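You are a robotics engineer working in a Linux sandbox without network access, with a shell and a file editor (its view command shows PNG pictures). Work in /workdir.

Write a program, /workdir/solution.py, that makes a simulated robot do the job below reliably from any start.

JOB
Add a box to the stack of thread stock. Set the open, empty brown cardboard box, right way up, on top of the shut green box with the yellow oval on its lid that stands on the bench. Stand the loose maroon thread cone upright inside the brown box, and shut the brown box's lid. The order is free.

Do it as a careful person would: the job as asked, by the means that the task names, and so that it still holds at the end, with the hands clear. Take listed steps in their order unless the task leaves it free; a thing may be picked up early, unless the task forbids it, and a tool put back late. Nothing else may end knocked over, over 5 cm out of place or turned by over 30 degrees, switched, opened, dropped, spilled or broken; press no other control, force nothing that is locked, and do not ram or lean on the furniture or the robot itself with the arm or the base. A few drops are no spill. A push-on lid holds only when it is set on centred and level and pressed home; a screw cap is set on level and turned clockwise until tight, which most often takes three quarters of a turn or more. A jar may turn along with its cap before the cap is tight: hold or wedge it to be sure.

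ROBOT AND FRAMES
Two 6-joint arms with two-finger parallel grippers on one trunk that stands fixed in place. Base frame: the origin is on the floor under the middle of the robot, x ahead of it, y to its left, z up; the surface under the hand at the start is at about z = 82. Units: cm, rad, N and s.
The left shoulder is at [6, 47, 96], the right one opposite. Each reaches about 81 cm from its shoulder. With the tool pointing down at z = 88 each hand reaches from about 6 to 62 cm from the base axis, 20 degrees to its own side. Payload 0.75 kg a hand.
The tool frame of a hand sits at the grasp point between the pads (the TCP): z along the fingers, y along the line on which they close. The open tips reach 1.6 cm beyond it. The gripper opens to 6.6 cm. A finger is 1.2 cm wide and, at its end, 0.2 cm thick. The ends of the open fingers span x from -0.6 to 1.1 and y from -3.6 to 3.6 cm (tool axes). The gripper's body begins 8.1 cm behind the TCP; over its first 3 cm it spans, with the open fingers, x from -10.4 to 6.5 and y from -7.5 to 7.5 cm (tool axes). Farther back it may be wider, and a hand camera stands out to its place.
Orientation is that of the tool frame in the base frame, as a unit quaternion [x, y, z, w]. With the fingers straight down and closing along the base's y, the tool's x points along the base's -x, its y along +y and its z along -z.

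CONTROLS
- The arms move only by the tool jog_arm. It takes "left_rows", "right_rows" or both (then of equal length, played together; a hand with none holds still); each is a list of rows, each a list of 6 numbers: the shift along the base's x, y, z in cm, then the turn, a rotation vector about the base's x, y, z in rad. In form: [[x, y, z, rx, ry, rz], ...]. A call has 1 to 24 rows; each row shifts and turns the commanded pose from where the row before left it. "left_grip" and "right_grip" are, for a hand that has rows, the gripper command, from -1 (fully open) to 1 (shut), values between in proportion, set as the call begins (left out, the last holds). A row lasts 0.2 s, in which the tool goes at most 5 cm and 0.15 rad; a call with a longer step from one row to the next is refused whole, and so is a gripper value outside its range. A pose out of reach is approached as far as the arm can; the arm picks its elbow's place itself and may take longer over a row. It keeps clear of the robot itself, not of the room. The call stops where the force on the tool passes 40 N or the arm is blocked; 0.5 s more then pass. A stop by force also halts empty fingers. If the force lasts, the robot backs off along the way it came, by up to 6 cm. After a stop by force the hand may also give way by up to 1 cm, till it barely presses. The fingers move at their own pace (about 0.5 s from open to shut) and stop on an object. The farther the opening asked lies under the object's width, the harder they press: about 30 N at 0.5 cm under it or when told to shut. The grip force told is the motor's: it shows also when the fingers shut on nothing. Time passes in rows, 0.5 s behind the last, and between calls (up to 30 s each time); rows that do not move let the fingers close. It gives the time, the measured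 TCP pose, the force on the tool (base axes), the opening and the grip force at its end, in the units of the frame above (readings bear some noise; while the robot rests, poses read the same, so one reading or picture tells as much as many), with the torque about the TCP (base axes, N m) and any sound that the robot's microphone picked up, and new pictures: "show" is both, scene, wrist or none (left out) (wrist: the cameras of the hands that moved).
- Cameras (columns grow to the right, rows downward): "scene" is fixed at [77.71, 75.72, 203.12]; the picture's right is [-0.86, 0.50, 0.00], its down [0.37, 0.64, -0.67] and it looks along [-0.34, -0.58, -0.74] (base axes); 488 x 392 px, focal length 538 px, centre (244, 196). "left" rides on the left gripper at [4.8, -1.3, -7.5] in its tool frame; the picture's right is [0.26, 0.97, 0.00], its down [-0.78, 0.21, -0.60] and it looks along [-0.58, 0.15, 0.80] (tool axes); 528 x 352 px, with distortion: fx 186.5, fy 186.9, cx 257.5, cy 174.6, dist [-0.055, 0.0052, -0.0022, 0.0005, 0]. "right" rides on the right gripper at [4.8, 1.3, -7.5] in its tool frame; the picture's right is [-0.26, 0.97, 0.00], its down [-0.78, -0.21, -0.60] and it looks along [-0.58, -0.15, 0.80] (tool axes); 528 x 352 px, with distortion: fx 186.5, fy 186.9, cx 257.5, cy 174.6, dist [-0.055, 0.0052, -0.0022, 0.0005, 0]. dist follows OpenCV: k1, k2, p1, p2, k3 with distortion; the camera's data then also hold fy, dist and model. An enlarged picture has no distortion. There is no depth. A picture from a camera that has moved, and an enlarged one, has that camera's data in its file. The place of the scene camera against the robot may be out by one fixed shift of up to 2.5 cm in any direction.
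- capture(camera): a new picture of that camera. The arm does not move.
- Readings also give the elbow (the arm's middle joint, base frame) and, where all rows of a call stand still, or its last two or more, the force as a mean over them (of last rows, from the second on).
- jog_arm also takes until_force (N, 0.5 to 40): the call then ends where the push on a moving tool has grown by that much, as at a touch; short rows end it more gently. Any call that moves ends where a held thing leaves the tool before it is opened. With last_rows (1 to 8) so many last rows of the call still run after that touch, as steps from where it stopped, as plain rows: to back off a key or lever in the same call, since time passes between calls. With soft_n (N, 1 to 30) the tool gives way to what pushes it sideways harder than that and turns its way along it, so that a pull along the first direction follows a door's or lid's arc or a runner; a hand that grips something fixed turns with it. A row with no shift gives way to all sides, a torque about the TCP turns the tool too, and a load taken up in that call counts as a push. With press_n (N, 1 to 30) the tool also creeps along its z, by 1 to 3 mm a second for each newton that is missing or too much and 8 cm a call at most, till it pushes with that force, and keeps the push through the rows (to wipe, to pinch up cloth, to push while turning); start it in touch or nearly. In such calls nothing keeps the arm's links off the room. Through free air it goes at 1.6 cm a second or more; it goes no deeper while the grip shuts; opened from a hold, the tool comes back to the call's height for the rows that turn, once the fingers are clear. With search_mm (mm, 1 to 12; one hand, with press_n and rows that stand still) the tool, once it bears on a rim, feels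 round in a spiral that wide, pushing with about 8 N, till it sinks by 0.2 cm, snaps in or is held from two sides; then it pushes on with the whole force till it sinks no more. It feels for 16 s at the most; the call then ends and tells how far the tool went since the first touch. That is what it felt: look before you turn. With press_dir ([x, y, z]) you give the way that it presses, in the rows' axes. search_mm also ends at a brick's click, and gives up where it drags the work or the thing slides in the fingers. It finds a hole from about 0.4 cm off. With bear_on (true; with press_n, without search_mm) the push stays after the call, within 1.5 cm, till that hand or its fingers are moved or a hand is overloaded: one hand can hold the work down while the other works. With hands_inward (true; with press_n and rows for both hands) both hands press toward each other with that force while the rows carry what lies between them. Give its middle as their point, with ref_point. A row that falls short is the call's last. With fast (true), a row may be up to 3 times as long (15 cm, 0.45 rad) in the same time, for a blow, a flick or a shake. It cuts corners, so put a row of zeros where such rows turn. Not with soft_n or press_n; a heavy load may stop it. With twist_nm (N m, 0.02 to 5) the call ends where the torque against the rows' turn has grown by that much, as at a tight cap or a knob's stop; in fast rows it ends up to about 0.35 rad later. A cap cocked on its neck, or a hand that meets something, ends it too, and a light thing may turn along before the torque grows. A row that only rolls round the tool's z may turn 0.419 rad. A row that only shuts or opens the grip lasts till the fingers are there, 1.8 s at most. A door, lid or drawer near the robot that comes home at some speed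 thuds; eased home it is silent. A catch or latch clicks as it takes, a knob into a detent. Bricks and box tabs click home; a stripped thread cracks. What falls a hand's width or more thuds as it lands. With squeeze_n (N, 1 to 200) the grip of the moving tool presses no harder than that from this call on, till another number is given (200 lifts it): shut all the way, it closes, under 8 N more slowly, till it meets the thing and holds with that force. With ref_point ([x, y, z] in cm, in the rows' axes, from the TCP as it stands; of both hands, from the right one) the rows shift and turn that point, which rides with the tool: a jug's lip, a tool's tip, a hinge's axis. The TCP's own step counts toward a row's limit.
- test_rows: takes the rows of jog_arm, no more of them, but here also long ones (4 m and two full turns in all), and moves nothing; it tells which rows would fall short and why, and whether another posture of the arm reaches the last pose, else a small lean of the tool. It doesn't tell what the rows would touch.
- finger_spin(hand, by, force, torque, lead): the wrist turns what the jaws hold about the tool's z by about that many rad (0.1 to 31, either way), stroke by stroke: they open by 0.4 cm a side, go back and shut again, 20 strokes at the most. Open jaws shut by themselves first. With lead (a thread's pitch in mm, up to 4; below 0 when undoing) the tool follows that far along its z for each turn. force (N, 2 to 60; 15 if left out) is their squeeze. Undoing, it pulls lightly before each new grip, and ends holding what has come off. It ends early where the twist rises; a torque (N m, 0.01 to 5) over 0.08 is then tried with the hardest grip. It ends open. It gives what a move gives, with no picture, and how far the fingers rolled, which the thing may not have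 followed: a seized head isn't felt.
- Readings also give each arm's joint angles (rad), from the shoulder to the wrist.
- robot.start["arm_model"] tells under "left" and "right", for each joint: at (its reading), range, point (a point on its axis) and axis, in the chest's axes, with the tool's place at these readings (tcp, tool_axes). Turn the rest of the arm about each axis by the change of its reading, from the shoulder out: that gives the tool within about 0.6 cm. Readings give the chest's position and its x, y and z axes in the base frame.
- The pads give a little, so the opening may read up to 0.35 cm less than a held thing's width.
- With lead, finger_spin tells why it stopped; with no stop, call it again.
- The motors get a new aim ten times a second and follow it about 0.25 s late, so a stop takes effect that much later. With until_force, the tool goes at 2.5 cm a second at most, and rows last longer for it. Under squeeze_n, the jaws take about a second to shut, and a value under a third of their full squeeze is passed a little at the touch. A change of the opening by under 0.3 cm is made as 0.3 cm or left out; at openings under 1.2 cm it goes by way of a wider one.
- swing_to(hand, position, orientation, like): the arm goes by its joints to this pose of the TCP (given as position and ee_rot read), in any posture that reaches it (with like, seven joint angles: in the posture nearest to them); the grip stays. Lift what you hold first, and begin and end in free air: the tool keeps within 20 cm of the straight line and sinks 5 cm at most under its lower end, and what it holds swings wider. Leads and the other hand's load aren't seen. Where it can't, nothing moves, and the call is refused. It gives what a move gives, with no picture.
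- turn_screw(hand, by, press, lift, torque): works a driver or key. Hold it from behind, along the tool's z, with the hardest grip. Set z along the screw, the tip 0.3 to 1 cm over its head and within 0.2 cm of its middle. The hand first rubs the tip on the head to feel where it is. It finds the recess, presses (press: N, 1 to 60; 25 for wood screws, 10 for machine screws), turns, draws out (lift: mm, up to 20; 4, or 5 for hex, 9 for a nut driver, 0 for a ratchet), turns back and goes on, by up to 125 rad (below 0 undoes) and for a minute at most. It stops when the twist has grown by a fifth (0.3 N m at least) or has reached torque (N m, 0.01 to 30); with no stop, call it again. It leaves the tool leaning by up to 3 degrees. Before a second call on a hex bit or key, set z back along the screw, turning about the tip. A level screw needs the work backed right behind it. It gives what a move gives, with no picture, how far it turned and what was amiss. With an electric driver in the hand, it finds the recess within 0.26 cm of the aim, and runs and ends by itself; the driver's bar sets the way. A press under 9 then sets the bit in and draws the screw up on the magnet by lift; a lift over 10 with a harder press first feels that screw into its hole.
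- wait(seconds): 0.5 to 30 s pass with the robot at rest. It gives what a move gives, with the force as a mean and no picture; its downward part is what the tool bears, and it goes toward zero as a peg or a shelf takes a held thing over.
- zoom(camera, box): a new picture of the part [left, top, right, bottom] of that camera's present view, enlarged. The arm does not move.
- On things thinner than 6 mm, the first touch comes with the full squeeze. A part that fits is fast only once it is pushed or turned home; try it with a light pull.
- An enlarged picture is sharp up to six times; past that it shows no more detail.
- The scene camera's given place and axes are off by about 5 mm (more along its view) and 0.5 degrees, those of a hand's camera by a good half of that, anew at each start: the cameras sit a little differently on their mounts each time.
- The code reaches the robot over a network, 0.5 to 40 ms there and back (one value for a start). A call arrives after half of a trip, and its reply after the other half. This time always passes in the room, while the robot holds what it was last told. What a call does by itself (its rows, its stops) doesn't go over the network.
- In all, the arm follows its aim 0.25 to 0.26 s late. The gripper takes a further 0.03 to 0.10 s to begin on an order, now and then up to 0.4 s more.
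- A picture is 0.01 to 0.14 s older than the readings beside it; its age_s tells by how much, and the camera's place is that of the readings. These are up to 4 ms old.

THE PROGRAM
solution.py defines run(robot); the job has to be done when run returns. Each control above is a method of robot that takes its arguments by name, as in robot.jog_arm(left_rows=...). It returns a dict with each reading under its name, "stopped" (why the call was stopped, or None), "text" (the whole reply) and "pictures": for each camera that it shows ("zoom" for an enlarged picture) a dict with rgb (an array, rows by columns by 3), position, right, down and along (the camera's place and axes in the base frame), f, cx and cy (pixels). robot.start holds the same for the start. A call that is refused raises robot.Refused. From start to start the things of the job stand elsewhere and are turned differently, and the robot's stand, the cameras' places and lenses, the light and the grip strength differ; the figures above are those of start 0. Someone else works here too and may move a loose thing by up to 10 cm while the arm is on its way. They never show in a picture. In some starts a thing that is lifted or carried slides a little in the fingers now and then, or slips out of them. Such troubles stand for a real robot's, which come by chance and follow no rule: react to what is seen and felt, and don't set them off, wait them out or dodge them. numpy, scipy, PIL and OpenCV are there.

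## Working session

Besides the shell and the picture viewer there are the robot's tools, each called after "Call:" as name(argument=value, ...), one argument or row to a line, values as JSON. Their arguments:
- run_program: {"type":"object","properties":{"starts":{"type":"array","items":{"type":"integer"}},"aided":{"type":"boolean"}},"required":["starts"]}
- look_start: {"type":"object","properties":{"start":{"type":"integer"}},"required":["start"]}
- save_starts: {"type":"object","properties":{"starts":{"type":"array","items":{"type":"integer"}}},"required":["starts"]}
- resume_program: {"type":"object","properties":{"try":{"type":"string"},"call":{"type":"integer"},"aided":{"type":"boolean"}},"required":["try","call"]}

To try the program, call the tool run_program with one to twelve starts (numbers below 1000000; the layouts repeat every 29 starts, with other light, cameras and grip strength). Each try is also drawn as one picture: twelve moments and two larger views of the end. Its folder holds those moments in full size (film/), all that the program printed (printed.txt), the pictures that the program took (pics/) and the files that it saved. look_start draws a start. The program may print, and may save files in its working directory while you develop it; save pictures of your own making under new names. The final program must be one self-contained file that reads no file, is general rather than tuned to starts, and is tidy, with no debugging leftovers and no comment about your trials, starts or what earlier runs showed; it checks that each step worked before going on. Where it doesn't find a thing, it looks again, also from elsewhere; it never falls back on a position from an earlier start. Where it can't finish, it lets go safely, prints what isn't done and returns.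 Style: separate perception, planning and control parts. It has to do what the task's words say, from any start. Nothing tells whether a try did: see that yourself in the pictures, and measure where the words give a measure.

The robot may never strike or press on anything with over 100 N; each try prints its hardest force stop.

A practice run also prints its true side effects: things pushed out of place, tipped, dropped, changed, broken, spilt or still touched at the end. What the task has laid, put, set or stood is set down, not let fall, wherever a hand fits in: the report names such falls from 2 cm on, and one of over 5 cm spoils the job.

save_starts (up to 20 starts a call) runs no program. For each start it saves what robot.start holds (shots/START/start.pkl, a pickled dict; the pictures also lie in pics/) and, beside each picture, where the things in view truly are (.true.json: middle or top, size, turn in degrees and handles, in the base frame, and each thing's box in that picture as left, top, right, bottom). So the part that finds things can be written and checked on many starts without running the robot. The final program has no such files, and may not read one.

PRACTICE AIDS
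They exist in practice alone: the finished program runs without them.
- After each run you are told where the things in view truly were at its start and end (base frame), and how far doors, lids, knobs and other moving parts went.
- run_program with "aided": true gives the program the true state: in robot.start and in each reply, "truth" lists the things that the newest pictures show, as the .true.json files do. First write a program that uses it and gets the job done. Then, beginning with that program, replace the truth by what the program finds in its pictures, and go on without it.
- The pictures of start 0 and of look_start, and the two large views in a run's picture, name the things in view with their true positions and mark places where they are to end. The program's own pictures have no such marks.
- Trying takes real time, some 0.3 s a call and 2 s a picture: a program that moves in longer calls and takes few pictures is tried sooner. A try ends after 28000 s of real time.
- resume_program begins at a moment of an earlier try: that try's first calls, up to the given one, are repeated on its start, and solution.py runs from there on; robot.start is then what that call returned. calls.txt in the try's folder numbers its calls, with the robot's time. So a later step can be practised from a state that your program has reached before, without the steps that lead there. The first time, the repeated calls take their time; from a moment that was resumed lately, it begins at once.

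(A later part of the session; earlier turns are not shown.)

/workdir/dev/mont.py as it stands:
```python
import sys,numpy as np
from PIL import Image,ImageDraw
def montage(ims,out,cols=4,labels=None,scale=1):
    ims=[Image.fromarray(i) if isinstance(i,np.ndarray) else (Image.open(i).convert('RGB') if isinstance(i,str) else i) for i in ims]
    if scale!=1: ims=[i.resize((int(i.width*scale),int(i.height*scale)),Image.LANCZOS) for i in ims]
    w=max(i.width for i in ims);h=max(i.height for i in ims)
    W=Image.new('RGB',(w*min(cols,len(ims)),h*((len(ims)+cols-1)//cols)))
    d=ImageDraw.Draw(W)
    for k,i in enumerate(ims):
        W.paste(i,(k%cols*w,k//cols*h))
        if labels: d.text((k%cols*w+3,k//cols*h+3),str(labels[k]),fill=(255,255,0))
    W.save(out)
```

```bash
cd /workdir; cat src/e_job.py
```

```text
# ======================================================================================
# The job
# ======================================================================================

class Job:
    """Takes up the cone, stacks the box, stands the cone in it and shuts the lid. The cone comes
    first, as the open lid of the stacked box may overhang the place where it stands."""

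    ROUNDS = 24

    def __init__(self, robot):
        self.refused = robot.Refused
        link = Link(robot)
        self.left, self.right = Arm(link, 'left'), Arm(link, 'right')
        self.eyes = Eyes(robot, (self.left, self.right))
        self.green = self.box = self.cone = None
        self.lid = LID_OPEN
        self.cone_hold = self.box_hold = self.box_goal = None
        self.cone_inside = False

    # ---- getting about

    def obstacles(self, cone=True):
        blocks = [BENCH]
        if self.green is not None:
            blocks.append(solid_block(self.green, GREEN))
        if self.box is not None and self.box_hold is None:
            blocks += brown_blocks(self.box, self.lid)
        if cone and self.cone is not None and self.cone_hold is None:
            blocks.append(solid_block(self.cone, np.array([2.0, 2.0, CONE_HEIGHT])))
        return blocks

    def travel(self, arm, goal, detours=(), tolerance=0.3):
        balls, pace = hand_balls(arm.side, arm.opening), Arm.FREE
        if arm is self.left and self.cone_hold is not None:
            balls, pace = np.vstack([balls, cone_balls(self.cone_hold)]), Arm.CARRY
        other = self.right if arm is self.left else self.left
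        blocks = self.obstacles() + other.reach.blocks(other.tool)
        arm.follow(route(arm.reach, arm.aim, goal, balls, blocks, detours), pace, tolerance)

    def park(self, arm):
        sights = [thing([0, y, z]) for thing in (self.green, self.box) if thing is not None
                  for y in (-10, 0, 10) for z in (5, 20)]
        sights = sights or [[x, y, BENCH_Z + 8] for x in (35, 55) for y in (-25, -5, 15)]
        goal = parking_pose(arm.reach, self.eyes.wide.origin, sights)
        if norm(goal.p - arm.aim.p) > 1:
            self.travel(arm, goal, tolerance=1.5)

    # ---- finding the boxes

    def search_by_hand(self, shape, spots, levels, turn):
        for x, y in spots:
            arm = self.left if y > 5 and self.cone_hold is None else self.right
            spot = np.array([x, y, BENCH_Z])
            for pose in viewing_poses(arm.reach, spot, [heading(spot - arm.reach.shoulder)]):
                self.travel(arm, pose, tolerance=1)
                view = self.eyes.wrist(arm)
                fit = max((self.eyes.sweep(view, shape, self.eyes.expect(arm, standing(x, y, z, 270), 2), 20, turn)
                           for z in levels), key=merit)
                found = self.eyes.unskew(arm, fit) if fit.score > 0.55 and fit.seen > 70 else None
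                self.park(arm)
                if found is not None:
                    return found
        return None

    def search(self, name, shape, spots, levels, turn):
        pose = (self.eyes.search_scene(shape, spots, levels, turn)
                or self.search_by_hand(shape, spots, levels, turn))
        if pose is None:
            raise Setback(f'the {name} box is not to be seen')
        return pose

    def survey(self):
        """Find both boxes without knowing anything about their places."""
        for arm in (self.left, self.right):
            self.park(arm)
        green = self.search('green', green_shape(), [(48, 5), (48, -30), (48, 40)], [BENCH_Z], 90)
        x, y = green.p[:2]
        box = self.search('brown', brown_shape(self.lid), [(x + 5, y - 28), (x + 5, y + 28)], [BENCH_Z], 180)
        self.green, self.box = green.levelled(BENCH_Z), box.levelled(BENCH_Z)

    def on_top(self, pose):
        return pose.p[2] > BENCH_Z + GREEN[2] / 2

    def grounded(self, pose):
        """A pose of the brown box, put on the level of the bench or of the green box's top."""
        return pose.levelled(BENCH_Z + self.on_top(pose) * GREEN[2])

    def look_at_green(self, view):
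        view.hide_box(self.box, BROWN, self.green.p)
        fit = self.eyes.track(view, green_shape(), self.eyes.expect(None, self.green, 0.7), 11, 24)
        if fit is not None:
            self.green = fit.pose.levelled(BENCH_Z)

    def refresh(self):
        """Bring the places of both boxes and the angle of the lid up to date."""
        self.box = self.grounded(self.box)
        self.look_at_green(self.eyes.scene(self.green([0, 0, 7]), 24))
        view = self.eyes.scene(self.box([0, 0, 7]), 27)
        if not self.on_top(self.box):
            view.hide_box(self.green, GREEN, self.box.p)
        shape = brown_shape(self.lid)
        fit = self.eyes.track(view, shape, self.eyes.expect(None, self.box, 1.2), 12, 42)
        if fit is None:
            self.box = self.grounded(self.search('brown', shape, [self.box.p[:2], self.green.p[:2] + [5, -28]],
                                                 [BENCH_Z, BENCH_Z + GREEN[2]], 180))
        else:
            self.box, self.lid = self.grounded(fit.pose), lid_angle(view, fit.pose, self.lid)

    def see_box(self, arm, place, radius=0, turn=0):
        """Measure the standing brown box with a hand's camera, given how far off it may well be
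        and how far at the most. Tells whether it was seen."""
        view = self.eyes.wrist(arm, self.cone_hold if arm is self.left else None)
        fit = self.eyes.track(view, brown_shape(self.lid), self.eyes.expect(arm, self.box, place), radius, turn)
        if fit is None or fit.pose.tilt > 11:
            return False
        self.box = self.eyes.unskew(arm, fit)
        return True

    def stacked(self):
        """Whether the brown box stands squarely on the green one."""
        offset = self.green.inverse()(self.box.p)
        return (self.on_top(self.box) and abs(offset[0]) < 2.2 and abs(offset[1]) < 4.8
                and abs(wrap(self.box.yaw - self.green.yaw, 180)) < 14)

    # ---- the cone

    def find_cone(self):
        arm, centre = self.left, self.green.p + [0, 22, 0]
        for shift, azimuth in (([0, 0, 0], 0), ([0, 0, 0], -60), ([0, 20, 0], -20), ([15, 0, 0], -30),
                               ([-8, -12, 0], -50)):
            for pose in viewing_poses(arm.reach, centre + shift, [azimuth]):
                self.travel(arm, pose, tolerance=1)
                if arm.sighted is None:
                    self.align_scene(arm)
                cone = self.eyes.standing_cone(arm, self.eyes.wrist(arm), centre + shift, 22)
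                if cone is not None:
                    return cone
        raise Setback('the cone is not to be seen')

    def align_scene(self, arm):
        """Use a hand's sight of the green box to take out the scene camera's sideways error."""
        fit = self.eyes.track(self.eyes.wrist(arm), green_shape(), self.eyes.expect(arm, self.green, 2))
        if fit is not None and fit.score > 0.55:
            error = 0.8 * (self.green.p - self.eyes.unskew(arm, fit).p) * [1, 1, 0]
            self.eyes.correct_scene(error)
            self.green, self.box = self.green.shifted(-error), self.box.shifted(-error)

    def see_cone(self, radius):
        """Measure the standing cone from close by; gives the shift of the place to grip."""
        arm = self.left
        seen = self.eyes.standing_cone(arm, self.eyes.wrist(arm), [*self.cone.p[:2], BENCH_Z], radius)
        before, self.cone = self.cone, seen
        if seen is None:
            raise Setback('the cone is no longer where it was')
        return seen([0, 0, CONE_GRIP_HEIGHT]) - before([0, 0, CONE_GRIP_HEIGHT])

    def take_cone(self):
        arm = self.left
        arm.grip(FULL_OPEN)
        self.cone = self.find_cone()
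        lean = best_cone_lean(arm.reach, self.green)

        def planned():
            foot = self.cone([0, 0, CONE_GRIP_HEIGHT]) - CONE_GRIP_HEIGHT * UP
            return plan_cone_grasp(arm.reach, foot, [lean, lean + 7, lean - 7], self.obstacles(cone=False))

        self.travel(arm, arm.reach.drawn_in(planned().backed(10).raised(4)), tolerance=1)
        self.see_cone(12)
        for _ in range(4):
            grasp = planned()
            self.travel(arm, grasp.backed(6).raised(1))
            shift = self.see_cone(12)
            if norm(shift[:2]) < 1.5:
                break
        else:
            raise Setback('the cone does not stay in its place')
        grasp = grasp.shifted(shift)
        arm.creep([grasp.backed(4.5), grasp.backed(1.5)])
        shift = self.see_cone(4)
        if norm(shift) > 1.5:
            raise Setback('the cone is not between the fingers')
        arm.creep([grasp.shifted(shift)], 0.9)
        arm.grip(0, squeeze_n=18)
        if not 2.8 < arm.opening < 4.8:
            raise Setback('the fingers missed the cone')
        self.cone_hold = arm.tool.inverse() @ Pose(self.cone.p, about('z', heading(np.cross(grasp.R[:, 1], UP))))
        arm.creep([arm.aim.raised(3)])
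        self.check_cone()

    def check_cone(self):
        """Measure how the cone sits in the fingers."""
        hold = self.eyes.held_cone(self.left, self.cone_hold) if self.left.opening > 1 else None
        if hold is None:
            raise Setback('the cone is not in the fingers')
        self.cone_hold = Pose(hold.p, turn_between(self.cone_hold.R[:, 2], hold.R[:, 2]) @ self.cone_hold.R)

    def hold_cone_aside(self):
        spot = self.green.p + [-3, 28, 4]
        pose = standing(*spot, heading(spot - self.left.reach.shoulder)) @ self.cone_hold.inverse()
        if norm(pose.p - self.left.aim.p) > 3:
            self.travel(self.left, pose, tolerance=1.5)

    def put_cone(self):
        arm = self.left
        self.park(self.right)
        self.check_cone()
        plan = plan_insertion(arm.reach, self.box, self.lid, [self.cone_hold])
        if plan is None:
            raise Setback('the inside of the box is out of reach')
        spot = self.box.inverse() @ plan[1]

        def entry():
            return entry_poses(arm.reach, self.box @ spot @ self.cone_hold.inverse(), ENTRY_RISE)

        self.travel(arm, doorstep(arm.reach, self.box, entry()[0]), around_lid(self.box, arm.aim, entry()[0]))
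        if not self.see_box(arm, 1.2, 11, 24):
            raise Setback('the box is not in front of the cone')
        arm.follow([entry()[0]], Arm.CARRY)
        self.check_cone()
        self.see_box(arm, 0.6)
        arm.follow([entry()[0]], Arm.FINE)
        arm.creep(entry()[1:3])
        self.see_box(arm, 0.4)
        poses = entry()
        arm.creep(poses[3:-1])
        arm.set_down(poses[-1], 0.2)
        arm.ease_off()
        self.cone = arm.tool @ self.cone_hold
        arm.grip(CONE_RELEASE_OPENING)
        self.cone_hold = None
        arm.creep(poses[-2:2:-1], 1.2)
        arm.creep(poses[2:1:-1])
        seen = self.eyes.standing_cone(arm, self.eyes.wrist(arm), self.cone.p, 4)
        arm.creep(poses[1::-1], 2.5)
        arm.follow([doorstep(arm.reach, self.box, poses[0])], Arm.CARRY, 1)
        if seen is None:
            raise Setback('the cone does not stand in the box')
        self.cone_inside = True

    # ---- the box

    def take_box(self):
        arm = self.right
        arm.grip(FULL_OPEN)
        for _ in range(4):
            grasp, goal = plan_transfer(arm.reach, self.box, self.lid, self.green)
            expected = self.box @ grasp
            self.travel(arm, pinch_viewpoint(arm.reach, expected, self.obstacles()), tolerance=1)
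            if not self.see_box(arm, 1.5, 12, 42):
                raise Setback('the brown box is not in front of the hand')
            if steps_between(expected, self.box @ grasp, 3.5, 0.25) > 1:
                continue
            expected = self.box @ grasp
            self.travel(arm, pinch_standoff(arm.reach, expected))
            if self.see_box(arm, 0.6, 12, 42) and steps_between(expected, self.box @ grasp, 2, 0.12) == 1:
                break
        else:
            raise Setback('the brown box does not stay in its place')
        arm.grip(PINCH_OPENING)
        pinch = self.box @ grasp
        arm.follow([arm.reach.drawn_in(pinch.raised(5.5), Reach.UTMOST)], Arm.FINE)
        arm.creep([pinch.raised(4), pinch.raised(1)])
        arm.creep([pinch], 0.6)
        arm.grip(0)
        if not self.pinching():
            raise Setback('the fingers missed the wall of the box')
        self.box_hold, self.box_goal = grasp.inverse(), goal

    def pinching(self):
        return 0.08 < self.right.opening < 1.0

    def see_held_box(self, resting=False):
        """Measure in the scene camera where the held box is, and the green box under it."""
        arm = self.right
        if not self.pinching():
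            raise Setback('the box is not in the fingers')
        self.box = arm.tool @ self.box_hold
        view = self.eyes.scene(self.box([0, 0, 3]), 25)
        fit = self.eyes.track(view, brown_shape(self.lid), Belief(self.box, 1.0, 1, 0.4, 4, arm.tool.p))
        if fit is not None:
            self.box = fit.pose
            if resting:
                ray = self.box.p - view.origin
                lowest = self.box.p[2] - np.abs(self.box.R[2, :2]) @ BROWN[:2]
                self.box = self.box.shifted(ray * (self.box_goal.p[2] - lowest) / ray[2])
            self.box_hold = arm.tool.inverse() @ self.box
        self.look_at_green(view)
        self.box_goal = stack_pose(self.green)

    def put_box(self):
        arm = self.right
        on_top = self.on_top(self.box_goal)

        def end():
            return self.box_goal @ self.box_hold.inverse()

        arm.follow(carry_waypoints(arm.reach, arm.aim, end(), end().p[2] + CARRY_GAP), Arm.CARRY, 0.5)
        if on_top:
            self.see_held_box()
        for tries_left in (2, 1, 0):
            arm.follow([end().raised(2.5)], Arm.FINE)
            resting = arm.set_down(end(), 2.0)
            arm.ease_off()
            if not on_top:
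                break
            self.see_held_box(resting)
            off = self.box_goal.inverse() @ self.box
            if not tries_left or (resting and abs(off.p[0]) < 0.7 and abs(off.p[1]) < 1.2
                                  and abs(off.yaw) < 4 and off.tilt < 4):
                break
            arm.creep([arm.aim.raised(2.0)])
        self.box = (arm.tool @ self.box_hold).levelled(self.box_goal.p[2])
        arm.grip(PINCH_OPENING)
        self.box_hold = None
        arm.creep([arm.aim.raised(5.5)])
        self.park(arm)

    # ---- the lid

    def face_front(self):
        """Bring the right hand before the box's front wall, and measure the box from there."""
        arm = self.right
        arm.grip(FULL_OPEN)
        self.travel(arm, backstop_pose(self.box).shifted(self.box.R @ [7, 0, 4]), tolerance=0.5)
        if not self.see_box(arm, 1.2, 6, 18):
            raise Setback('the front of the box is not to be seen')

    def shut_lid(self):
        arm, helper = self.left, self.right
        arm.grip(0)
        poses = plan_lid_sweep(arm.reach, self.box, self.lid)
        behind = poses[0].shifted(self.box.R @ [-3, 0, 1])
        self.travel(arm, behind, around_lid(self.box, arm.aim, behind))
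        top = self.box.p[2] + HINGE[2]
        self.face_front()
        backstop = backstop_pose(self.box)
        helper.follow([backstop.shifted(self.box.R @ [2, 0, 0])], Arm.FINE)
        helper.creep([backstop], 0.7)
        arm.creep(poses, 2.0)
        arm.set_down(poses[-1].raised(top + 0.5 - poses[-1]([0, 0, 1.6])[2]), 1.5)
        self.lid = 0.0
        arm.creep([arm.aim.raised(5)], 2.5)
        helper.follow([backstop.shifted(self.box.R @ [7, 0, 4])], Arm.CARRY, 1)
        self.park(arm)
        self.see_box(helper, 0.6)
        self.park(helper)

    # ---- the whole

    def undone(self):
        stacked = self.box is not None and self.box_hold is None and self.stacked()
        return [task for task, done in (('the brown box is not stacked on the green box', stacked),
                                        ('the cone does not stand in the brown box', self.cone_inside),
                                        ('the lid is not shut', self.lid < 5)) if not done]

    def step(self):
        """Do the next thing that is to be done; tells whether there was one."""
        if self.box is None:
            self.survey()
        elif self.box_hold is not None:
            self.put_box()
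        elif self.cone_hold is None and not self.cone_inside:
            self.take_cone()
        else:
            if self.cone_hold is not None:
                self.hold_cone_aside()
            self.refresh()
            if not self.stacked() and self.lid > 80:
                self.take_box()
            elif not self.cone_inside:
                self.put_cone()
            elif self.lid >= 5:
                self.shut_lid()
            else:
                return False
        return True

    def recover(self):
        """Make sure of what the hands hold, and take empty hands out of the way."""
        if self.box_hold is not None and not self.pinching():
            self.box, self.box_hold = self.grounded(self.right.tool @ self.box_hold), None
        if self.cone_hold is not None and self.left.opening < 1:
            self.cone = self.cone_hold = None
        for arm, hold in ((self.left, self.cone_hold), (self.right, self.box_hold)):
            if hold is None:
                arm.grip(PINCH_OPENING if arm is self.right else max(arm.opening, CONE_RELEASE_OPENING))
                if arm.aim.p[2] < BENCH_Z + 26:
                    arm.creep([arm.aim.raised(6)], 2.0)
                self.park(arm)

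    def run(self):
        troubled = False
        for _ in range(self.ROUNDS):
            try:
                if troubled:
                    self.recover()
                troubled = False
                if not self.step():
                    break
            except (Setback, self.refused) as setback:
                print(f'Setback: {setback}')
                troubled = True
        undone = self.undone()
        print(f'Not done: {"; ".join(undone)}.' if undone else 'Done.')


def run(robot):
    Job(robot).run()
```

```bash
cd /workdir; cat dev/trace.py dev/build.py dev/ed.py dev/fits.py dev/t15.py dev/t16.py; ls runs
```

```text
# ---- dev tracing
import pickle as _pk, time as _tm, traceback as _tb
_run=run
def run(robot):
    np.set_printoptions(precision=1,suppress=True,linewidth=200)
    F=open('trace.txt','w'); REC=[]; S={'n':0,'truth':{},'clock':0,'calls':0,'tilt':0}
    def log(*a): print('%3d'%(S['calls']),*a,file=F,flush=True)
    def note(T):
        for t in T or []:
            if t['name']=='old empty box': S['truth']['B']=t; S['tilt']=max(S['tilt'],t['tilt'])
            if t['name']=='Tajuleem box of red thread': S['truth']['G']=t
            if t['name']=='thread cone' and max(t['size'])<9: S['truth']['C']=t
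            if t['name']=='lid' and 'B' in S['truth'] and abs(norm(np.subtract(t['pivot'],S['truth']['B']['centre']))-7.8)<.25: S['truth']['L']=t
    def tr(k):
        t=S['truth'].get(k)
        return '' if t is None else '%s*%s y%.0f t%s'%(k,np.array(t['centre']),t['yaw'],t['tilt'])
    def rel():
        T=S['truth']; o=''
        if 'B' in T and 'G' in T:
            B,G=(standing(*T[k]['centre'],T[k]['yaw']) for k in 'BG'); G=standing(*G.p,270+wrap(G.yaw-270,180))
            o+='B/G%s y%.0f t%d'%(G.inverse()(B.p)-[0,0,10.9],wrap(B.yaw-G.yaw),T['B']['tilt'])
            if 'C' in T: o+=' C/B%s t%d'%(B.inverse()(T['C']['centre']),T['C']['tilt'])
            if 'L' in T: o+=' L%.0f'%T['L']['now']
        return o
    class Proxy:
        start=robot.start; Refused=robot.Refused
        def __getattr__(s,name):
            f=getattr(robot,name)
            def g(**k):
                before=rel()
                r=f(**k); S['calls']+=1; S['clock']=r.get('clock',S['clock']); note(r.get('truth'))
                if r.get('pictures'): S['pic']=list(r['pictures'].values())[0]
                if name=='jog_arm':
                    h='left' if 'left_rows' in k else 'right'
                    print(S['calls'],'%.0fs'%S['clock'],h,len(k[h+'_rows']),np.array(r[h+'_position']),np.array(r[h+'_force']),r[h+'_width'],r['stopped'] or '',rel(),file=J,flush=True)
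                    if h+'_grip' in k: log('  grip',h,'%.2f'%k[h+'_grip'],'->',r[h+'_width'],*(('|',before,'=>',rel()) if before!=rel() else ()))
                    if r['stopped']: log('  STOPPED',r['stopped'])
                    snd=[l for l in r['text'].splitlines() if 'heard' in l.lower()]
                    if snd: log('  SOUND',snd)
                return r
            return g
    J=open('jogs.txt','w'); note(robot.start.get('truth'))
    def record(view,shape,fit,kind,guess,extra=''):
        S['kind']=kind
        im=np.clip(view.rgb*1.3,0,255).astype(np.uint8); m=view.free==0; im[m]=im[m]//2+np.array([0,0,50],np.uint8)
        P,T=shape.strokes(fit.pose.inverse()(view.origin))
        for a,b in zip(view.project(fit.pose(P-.2*T)),view.project(fit.pose(P+.2*T))):
            if np.abs(a).max()<2000: cv2.line(im,tuple((a*16).astype(int)),tuple((b*16).astype(int)),(0,255,255),1,cv2.LINE_AA,4)
        S['n']+=1
        cv2.putText(im,'%d %s %.2f'%(S['n'],kind,fit.score),(4,16),0,.55,(255,255,0),2)
        cv2.imwrite('fit%02d.jpg'%S['n'],im[...,::-1])
        REC.append(dict(n=S['n'],kind=kind,phase=S.get('phase'),pic=S['pic'],origin=view.origin,axes=view.axes,free=view.free>0,guess=(guess.p,guess.R),fit=(fit.pose.p,fit.pose.R,fit.score),truth=dict(S['truth'])))
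        mid={'B':4.85,'G':5.7,'C':4.35}[kind]; t=S['truth'].get(kind)
        err='' if t is None else 'err%s y%.0f t*%s'%(fit.pose([0,0,mid])-t['centre'],0 if kind=='C' else wrap(fit.pose.yaw-t['yaw'],180 if kind=='G' else 360),t['tilt'])
        log('  fit%02d'%S['n'],kind,'scene' if view.dist is None else 'wrist','%.2f/%d s%.0f'%(fit.score,fit.seen,fit.surprise),'t%.1f'%fit.pose.tilt,'d%s'%(fit.pose.p-guess.p),err or (fit.pose.p,round(fit.pose.yaw)),extra)
    G=globals()
    otrack=Eyes.track; osweep=Eyes.sweep; oloc=G['locate']
    def loc(view,shape,belief,radius=0.0,*a,**k):
        fit=oloc(view,shape,belief,radius,*a,**k)
        if not radius: S['near']=fit
        return fit
    G['locate']=loc
    def track(self,view,shape,belief,*a,**k):
        S['in']=1; S['far']=None; fit=otrack(self,view,shape,belief,*a,**k); S['in']=0; n,f=S['near'],S['far']
        record(view,shape,fit or n,'B' if shape.brown else 'G',belief.pose,('REJECTED ' if fit is None else '')+('FAR near%.2f'%n.score if fit is not None and fit is f else 'far%.2f@%.0f'%(merit(f),norm(f.pose.p-n.pose.p)) if f and norm(f.pose.p-n.pose.p)>1.5 else '')); return fit
    Eyes.track=track
    def sweep(view,shape,belief,*a,**k):
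        S['far']=fit=osweep(view,shape,belief,*a,**k)
        if not S.get('in'): record(view,shape,fit,'B' if shape.brown else 'G',belief.pose,'sweep')
        return fit
    Eyes.sweep=staticmethod(sweep)
    ouns=Eyes.unskew
    def uns(arm,fit):
        p=ouns(arm,fit); k=S['kind']; t=S['truth'].get(k)
        if t: log('      ->',arm.side,'err',p([0,0,{'B':4.85,'G':5.7}[k]])-t['centre'],'y%.0f'%wrap(p.yaw-t['yaw'],180),'skew',np.degrees(to_rotvec(arm.skew)))
        return p
    Eyes.unskew=staticmethod(uns)
    ocone=G['locate_cone']
    def lc(view,belief,*a,**k):
        fit=ocone(view,belief,*a,**k); record(view,ConeShape(),fit,'C',belief.pose); return fit
    G['locate_cone']=lc
    ocreep=Arm.creep
    def creep(self,w,*a,**k):
        b=self.bias.copy(); S['drift']=0; S['b0']=b
        try: return ocreep(self,w,*a,**k)
        finally:
            if S['drift']>1.5: log('  creep drift %.1f'%S['drift'],self.bias[:3]-b[:3])
    Arm.creep=creep
    olearn=Arm.learn
    def learn(self,*a):
        olearn(self,*a); S['drift']=max(S.get('drift',0),norm((self.bias-S.get('b0',self.bias))[:3]))
    Arm.learn=learn
    oins=G['plan_insertion']
    def ins(reach,box,lid,holds):
        r=oins(reach,box,lid,holds)
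        if r: q=box.inverse()@r[1]; log('  plan spot',q.p[:2],'turn %.0f lean %.0f'%(q.yaw,np.degrees(np.arccos(-r[0].R[2,2]))))
        return r
    G['plan_insertion']=ins
    def wrapm(cls,name,after=None):
        o=getattr(cls,name)
        def m(self,*a,**k):
            if not after: log(name,rel(),'maxtilt %d'%S['tilt']); S['tilt']=0; S['phase']=name
            try: r=o(self,*a,**k)
            except Setback as e:
                if not getattr(e,'logged',0): log('SETBACK',e); e.logged=1
                raise
            if after: log(' ',name,after(self,r,a))
            return r
        setattr(cls,name,m)
    for n in [n for n in vars(Job) if n.split('_')[0] in('survey','take','put','shut','recover','right','stand','nudge','give','turn','open')]: wrapm(Job,n)
    wrapm(Job,'refresh',lambda s,r,a:'lid %.0f off %s yaw %.0f'%(s.lid,s.green.inverse()(s.box.p),wrap(s.box.yaw-s.green.yaw,180)))
    wrapm(Job,'check_cone',lambda s,r,a:'grip point %s lean %.0f'%(s.cone_hold.inverse().p,np.degrees(np.arccos(-s.cone_hold.R[2,2]))))
    wrapm(Arm,'set_down',lambda s,r,a:'%s at %.1f stretch %.1f lean %.0f'%(r,s.tool.p[2]-a[0].p[2],s.reach.stretch(s.tool),np.degrees(np.arccos(-s.tool.R[2,2]))))
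    t0=_tm.process_time()
    try: _run(Proxy())
    except Exception: log(_tb.format_exc()); raise
    finally:
        log('END',rel(),'maxtilt %d cpu %.0f'%(S['tilt'],_tm.process_time()-t0)); _pk.dump(REC,open('rec.pkl','wb'))
import sys,glob
s=''.join(open(f).read() for f in sorted(glob.glob('/workdir/src/*.py')))
for f in sys.argv[1:]: s+='\n'+open(f).read()
open('/workdir/solution.py','w').write(s)
compile(s,'solution','exec'); print(len(s.splitlines()),'lines')
A,B,E,C,D,J=['/workdir/src/'+n+'.py' for n in('a_head','b_perception','bb_eyes','c_planning','d_control','e_job')]
def sub(path,old,new,count=1):
    s=open(path).read(); assert old in s,(path,old[:70]); open(path,'w').write(s.replace(old,new,count))
def between(path,a,b,new):
    s=open(path).read(); i=s.index(a); j=s.index(b,i) if b else len(s); open(path,'w').write(s[:i]+new+s[j:])
import sys,glob;sys.path.insert(0,'/workdir/dev')
from mont import *
fs=[]
for a in sys.argv[1:]:
    if a.isdigit(): fs.append(d+'/fit%02d.jpg'%int(a))
    else: d=sorted(glob.glob('/workdir/runs/*'+a))[-1]
montage(fs,'/workdir/pics/z.png',cols=4 if len(fs)>9 else 3,scale=.7 if len(fs)>9 else .85)
from pv import *
st=pickle.load(open('/workdir/shots/0/start.pkl','rb')); reach=Reach('left',st)
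for G in((50,0),(50,5),(45,0),(40,0),(50,10),(45,5),(40,5),(45,10),(45,15)):
    g=standing(*G,82,-90); t=time.time(); L=plan_loading(reach,g); hold=cone_hold(L.lean,L.height); t1=time.time(); box=stack_pose(g,L.setback)
    P=entry_path(reach,box,110,hold)
    b=loaded_hand('left',hold); bl=brown_blocks(box,110)
    q=box.inverse()@P[-1]@hold
    print(G,tuple(L),'turn %.0f'%q.yaw,q.p[:2],'t %.1f %.1f'%(t1-t,time.time()-t1),'hard',np.round([reach.clearance([p],b,bl[:4]+bl[5:]) for p in P],1),'lid',np.round([reach.clearance([p],b,bl[4:5]) for p in P],1),'tilt',np.round([(p@hold).tilt for p in P[::3]]),'s %.1f'%max(map(reach.stretch,P)))
from pv import *
st=pickle.load(open('/workdir/shots/0/start.pkl','rb')); reach=Reach('left',st)
for G,s,l,h in(((45,5),2.3,15,5.9),((45,5),2.3,15,6.6),((50,0),6.5,25,5.9),((50,0),6.5,25,6.6),((50,0),6.5,25,7.1)):
    box=stack_pose(standing(*G,82,-90),s); hold=cone_hold(l,h); b=loaded_hand('left',hold); bl=brown_blocks(box,110)
    p0,r=best_spot(reach,box,110,hold); p=entry_path(reach,box,110,hold)[-1]
    for p in (p0,p):
        c=p(b[:,:3]); d=sorted((round(gap(c[i:i+1],b[i:i+1,3],[k]),2),j,i) for i in range(len(b)) for j,k in enumerate(bl)); seen=[]
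        out=[]
        for g,j,i in d:
            if j not in seen and len(seen)<3: seen.append(j); out.append('%.2f blk%d %s at %s'%(g,j,np.round(b[i],1),np.round(box.inverse()(c[i]),1)))
        print(G,h,'%.2f str %.2f'%(r,reach.strain(p)),' | '.join(out))
003_start0
004_start1
005_start0
006_start14
007_start14
008_start14
009_start12
009_start13
009_start16
009_start19
009_start2
009_start22
009_start23
009_start32
009_start4
009_start7
010_start14
011_start14
011_start2
012_start2
013_start1
013_start10
013_start2
013_start3
013_start7
013_start8
014_start10
014_start12
014_start19
014_start2
014_start23
014_start5
014_start6
014_start7
015_start12
015_start3
016_start12
017_start12
```

```bash
cd /workdir; cat dev/pv.py dev/t14.py; cat dev/x4.py; tail -30 runs/016_start12/trace.txt; cat start0/pics/000_scene.true.json 2>/dev/null | head -c 600; ls start0/pics
```

```text
import sys,pickle,time,json,glob
sys.path.insert(0,'/workdir/dev')
from mont import montage
for f in sorted(glob.glob('/workdir/src/*.py')): exec(compile(open(f).read(),f,'exec'))
np.set_printoptions(precision=2,suppress=True,linewidth=200)
STARTS=(2,4,7,12,13,16,19,22,23,32)
def load(s,run='009'): return pickle.load(open(glob.glob(f'/workdir/runs/{run}_start{s}/log.pkl')[0],'rb'))
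def parse(T):
    o={}
    for t in T:
        if t['name']=='old empty box': o['B']=standing(*t['centre'][:2],t['centre'][2]-4.85,t['yaw'])
        if t['name'].startswith('top of the Taj'): o['G']=standing(*t['top'][:2],82,t['yaw'])
        if t['name']=='thread cone' and t['size'][2]<9: o['C']=standing(*t['centre'][:2],t['centre'][2]-4.35,0)
    return o
def draw(view,shape,pose,im=None,col=(0,255,255)):
    if im is None:
        im=np.clip(view.rgb*1.3,0,255).astype(np.uint8); im[view.free==0]=im[view.free==0]//2+np.array([0,0,60],np.uint8)
    P,T=shape.strokes(pose.inverse()(view.origin))
    for a,b in zip(view.project(pose(P-.25*T)),view.project(pose(P+.25*T))):
        if np.abs(a).max()<3000: cv2.line(im,tuple((a*16).astype(int)),tuple((b*16).astype(int)),col,1,cv2.LINE_AA,4)
    return im
def tool_of(l):
    h=l['cam']; st=l['state']; return Pose(st[h+'_position'],Rotation.from_quat(st[h+'_ee_rot']).as_matrix())
def view_of(l):
    v=View(l['pic'])
    if l['cam']!='scene': hide_fingers(v,tool_of(l),l['state'][l['cam']+'_width'])
    return v
def recs(run): return pickle.load(open(sorted(glob.glob(f'/workdir/runs/*{run}'))[-1]+'/rec.pkl','rb'))
def rview(r):
    v=View(r['pic']); v.origin,v.axes,v.free=r['origin'],r['axes'],r['free'].astype(np.float32); return v
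def save(ims,cols=3,scale=.85):
    fs=[]
    for i,im in enumerate(ims): fs.append('/workdir/pics/m%d.png'%i); cv2.imwrite(fs[-1],np.ascontiguousarray(im[...,::-1]))
    montage(fs,'/workdir/pics/z.png',cols=cols,scale=scale)
def fk(st,side,q):
    m=st['arm_model'][side]; T=Pose(st['chest position'],np.array(st['chest axes'],float).T); ax=[];pt=[]
    for a,p,d in zip(np.array(m['axis'],float),np.array(m['point'],float),np.array(q)-m['at']):
        ax.append(T.R@unit(a)); pt.append(T(p)); T=T@Pose([0,0,0]).turned(from_rotvec(unit(a)*d),p)
    k=[0,1,3,4,5,6]
    return T@Pose(m['tcp'],np.array(m['tool_axes'],float).T),np.array(ax)[k],np.array(pt)[k]
def joint_err(st,side,q,D):
    """D: rigid motion taking read hand to true hand."""
    tool,ax,pt=fk(st,side,q); c=tool([0,0,5])
    J=np.vstack([np.cross(ax,c-pt).T/.3,ax.T/np.radians(.8)]); e=np.r_[(D(c)-c)/.3,to_rotvec(D.R)/np.radians(.8)]
    dq=np.linalg.solve(J.T@J+np.eye(6)/np.radians(6)**2,J.T@e)
    com=tool([-1.5,0,-11]); tq=[a@np.cross(com-p,-UP) for a,p in zip(ax,pt)]
    return np.degrees(dq),np.array(tq)
from pv import *
import pv
st=pickle.load(open('/workdir/shots/0/start.pkl','rb'))
from multiprocessing import Pool
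def f(a):
    G,h,mode=a
    side='right' if mode=='R' else 'left'; reach=Reach(side,st)
    box=stack_pose(standing(*G,82,-90)); bl=brown_blocks(box,110); hand=hand_balls(side,4.5); best=(-9,)
    for l in range(5,61,5):
        hold=Pose([0,0,h],tool_rotation(0,l)@about('z',180*(mode=='F'))).inverse(); b=np.vstack([hand,cone_balls(hold)])
        for x,y,t in itertools.product(np.arange(-1,2.6,.5),range(-6,2),range(80,191,10) if mode=='R' else range(10,111,10)):
            tool=box@standing(x,y,WALL,t)@hold.inverse(); s=max(reach.strain(tool),reach.strain(tool.raised(5))-.25)
            if s>1: continue
            r=reach.clearance([tool],b,bl)
            if r>best[0]: best=(r,l,t,x,y,s)
    return mode+(' room %4.1f l%2d t%3d (%4.1f,%2d) s%.1f'%best if len(best)>1 else ' none'.ljust(36))
with Pool(2) as p:
  for G in((50,0),(50,5),(45,0),(40,0),(45,5),(50,10)):
    for h in(7.0,6.0):
        print(G,h,' | '.join(p.map(f,[(G,h,m) for m in 'NFR'])),flush=True)
def run(robot):
    np.set_printoptions(precision=1,suppress=True)
    a=Arm(Link(robot),'left')
    def C(): return [(np.array(t['centre']),t['tilt']) for t in a.link.readings.get('truth',[]) if t['name']=='thread cone' and max(t['size'])<9]
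    home=a.aim
    for dz,sq in VARIANTS:
        a.creep([home.raised(dz)],.6); a.grip(0,squeeze_n=sq); w=a.opening; z0=a.tool.p[2]
        try:
            a.creep([a.aim.raised(3)]); a.follow([a.aim.raised(9)],Arm.CARRY,1); a.follow([a.aim.raised(-9)],Arm.CARRY,1)
            a.set_down(home.raised(dz),1); a.ease_off()
            print(dz,sq,'held',w,a.opening,'tcp %.1f -> %.1f'%(z0-82,a.tool.p[2]-82))
            a.grip(6.6)
        except Setback as e:
            print(dz,sq,'LOST at',a.tool.p[2]-z0,w,'tcp %.1f'%(z0-82)); a.grip(6.6)
VARIANTS=[(-1.1,18)]*4+[(-1.1,40),(-.5,18),(-.5,18),(0,9),(0,9),(0,18),(0,18),(.5,18),(.5,9)]
000_left.json
000_left.png
000_right.json
000_right.png
000_scene.json
000_scene.pngtail: cannot open 'runs/016_start12/trace.txt' for reading: No such file or directory
```

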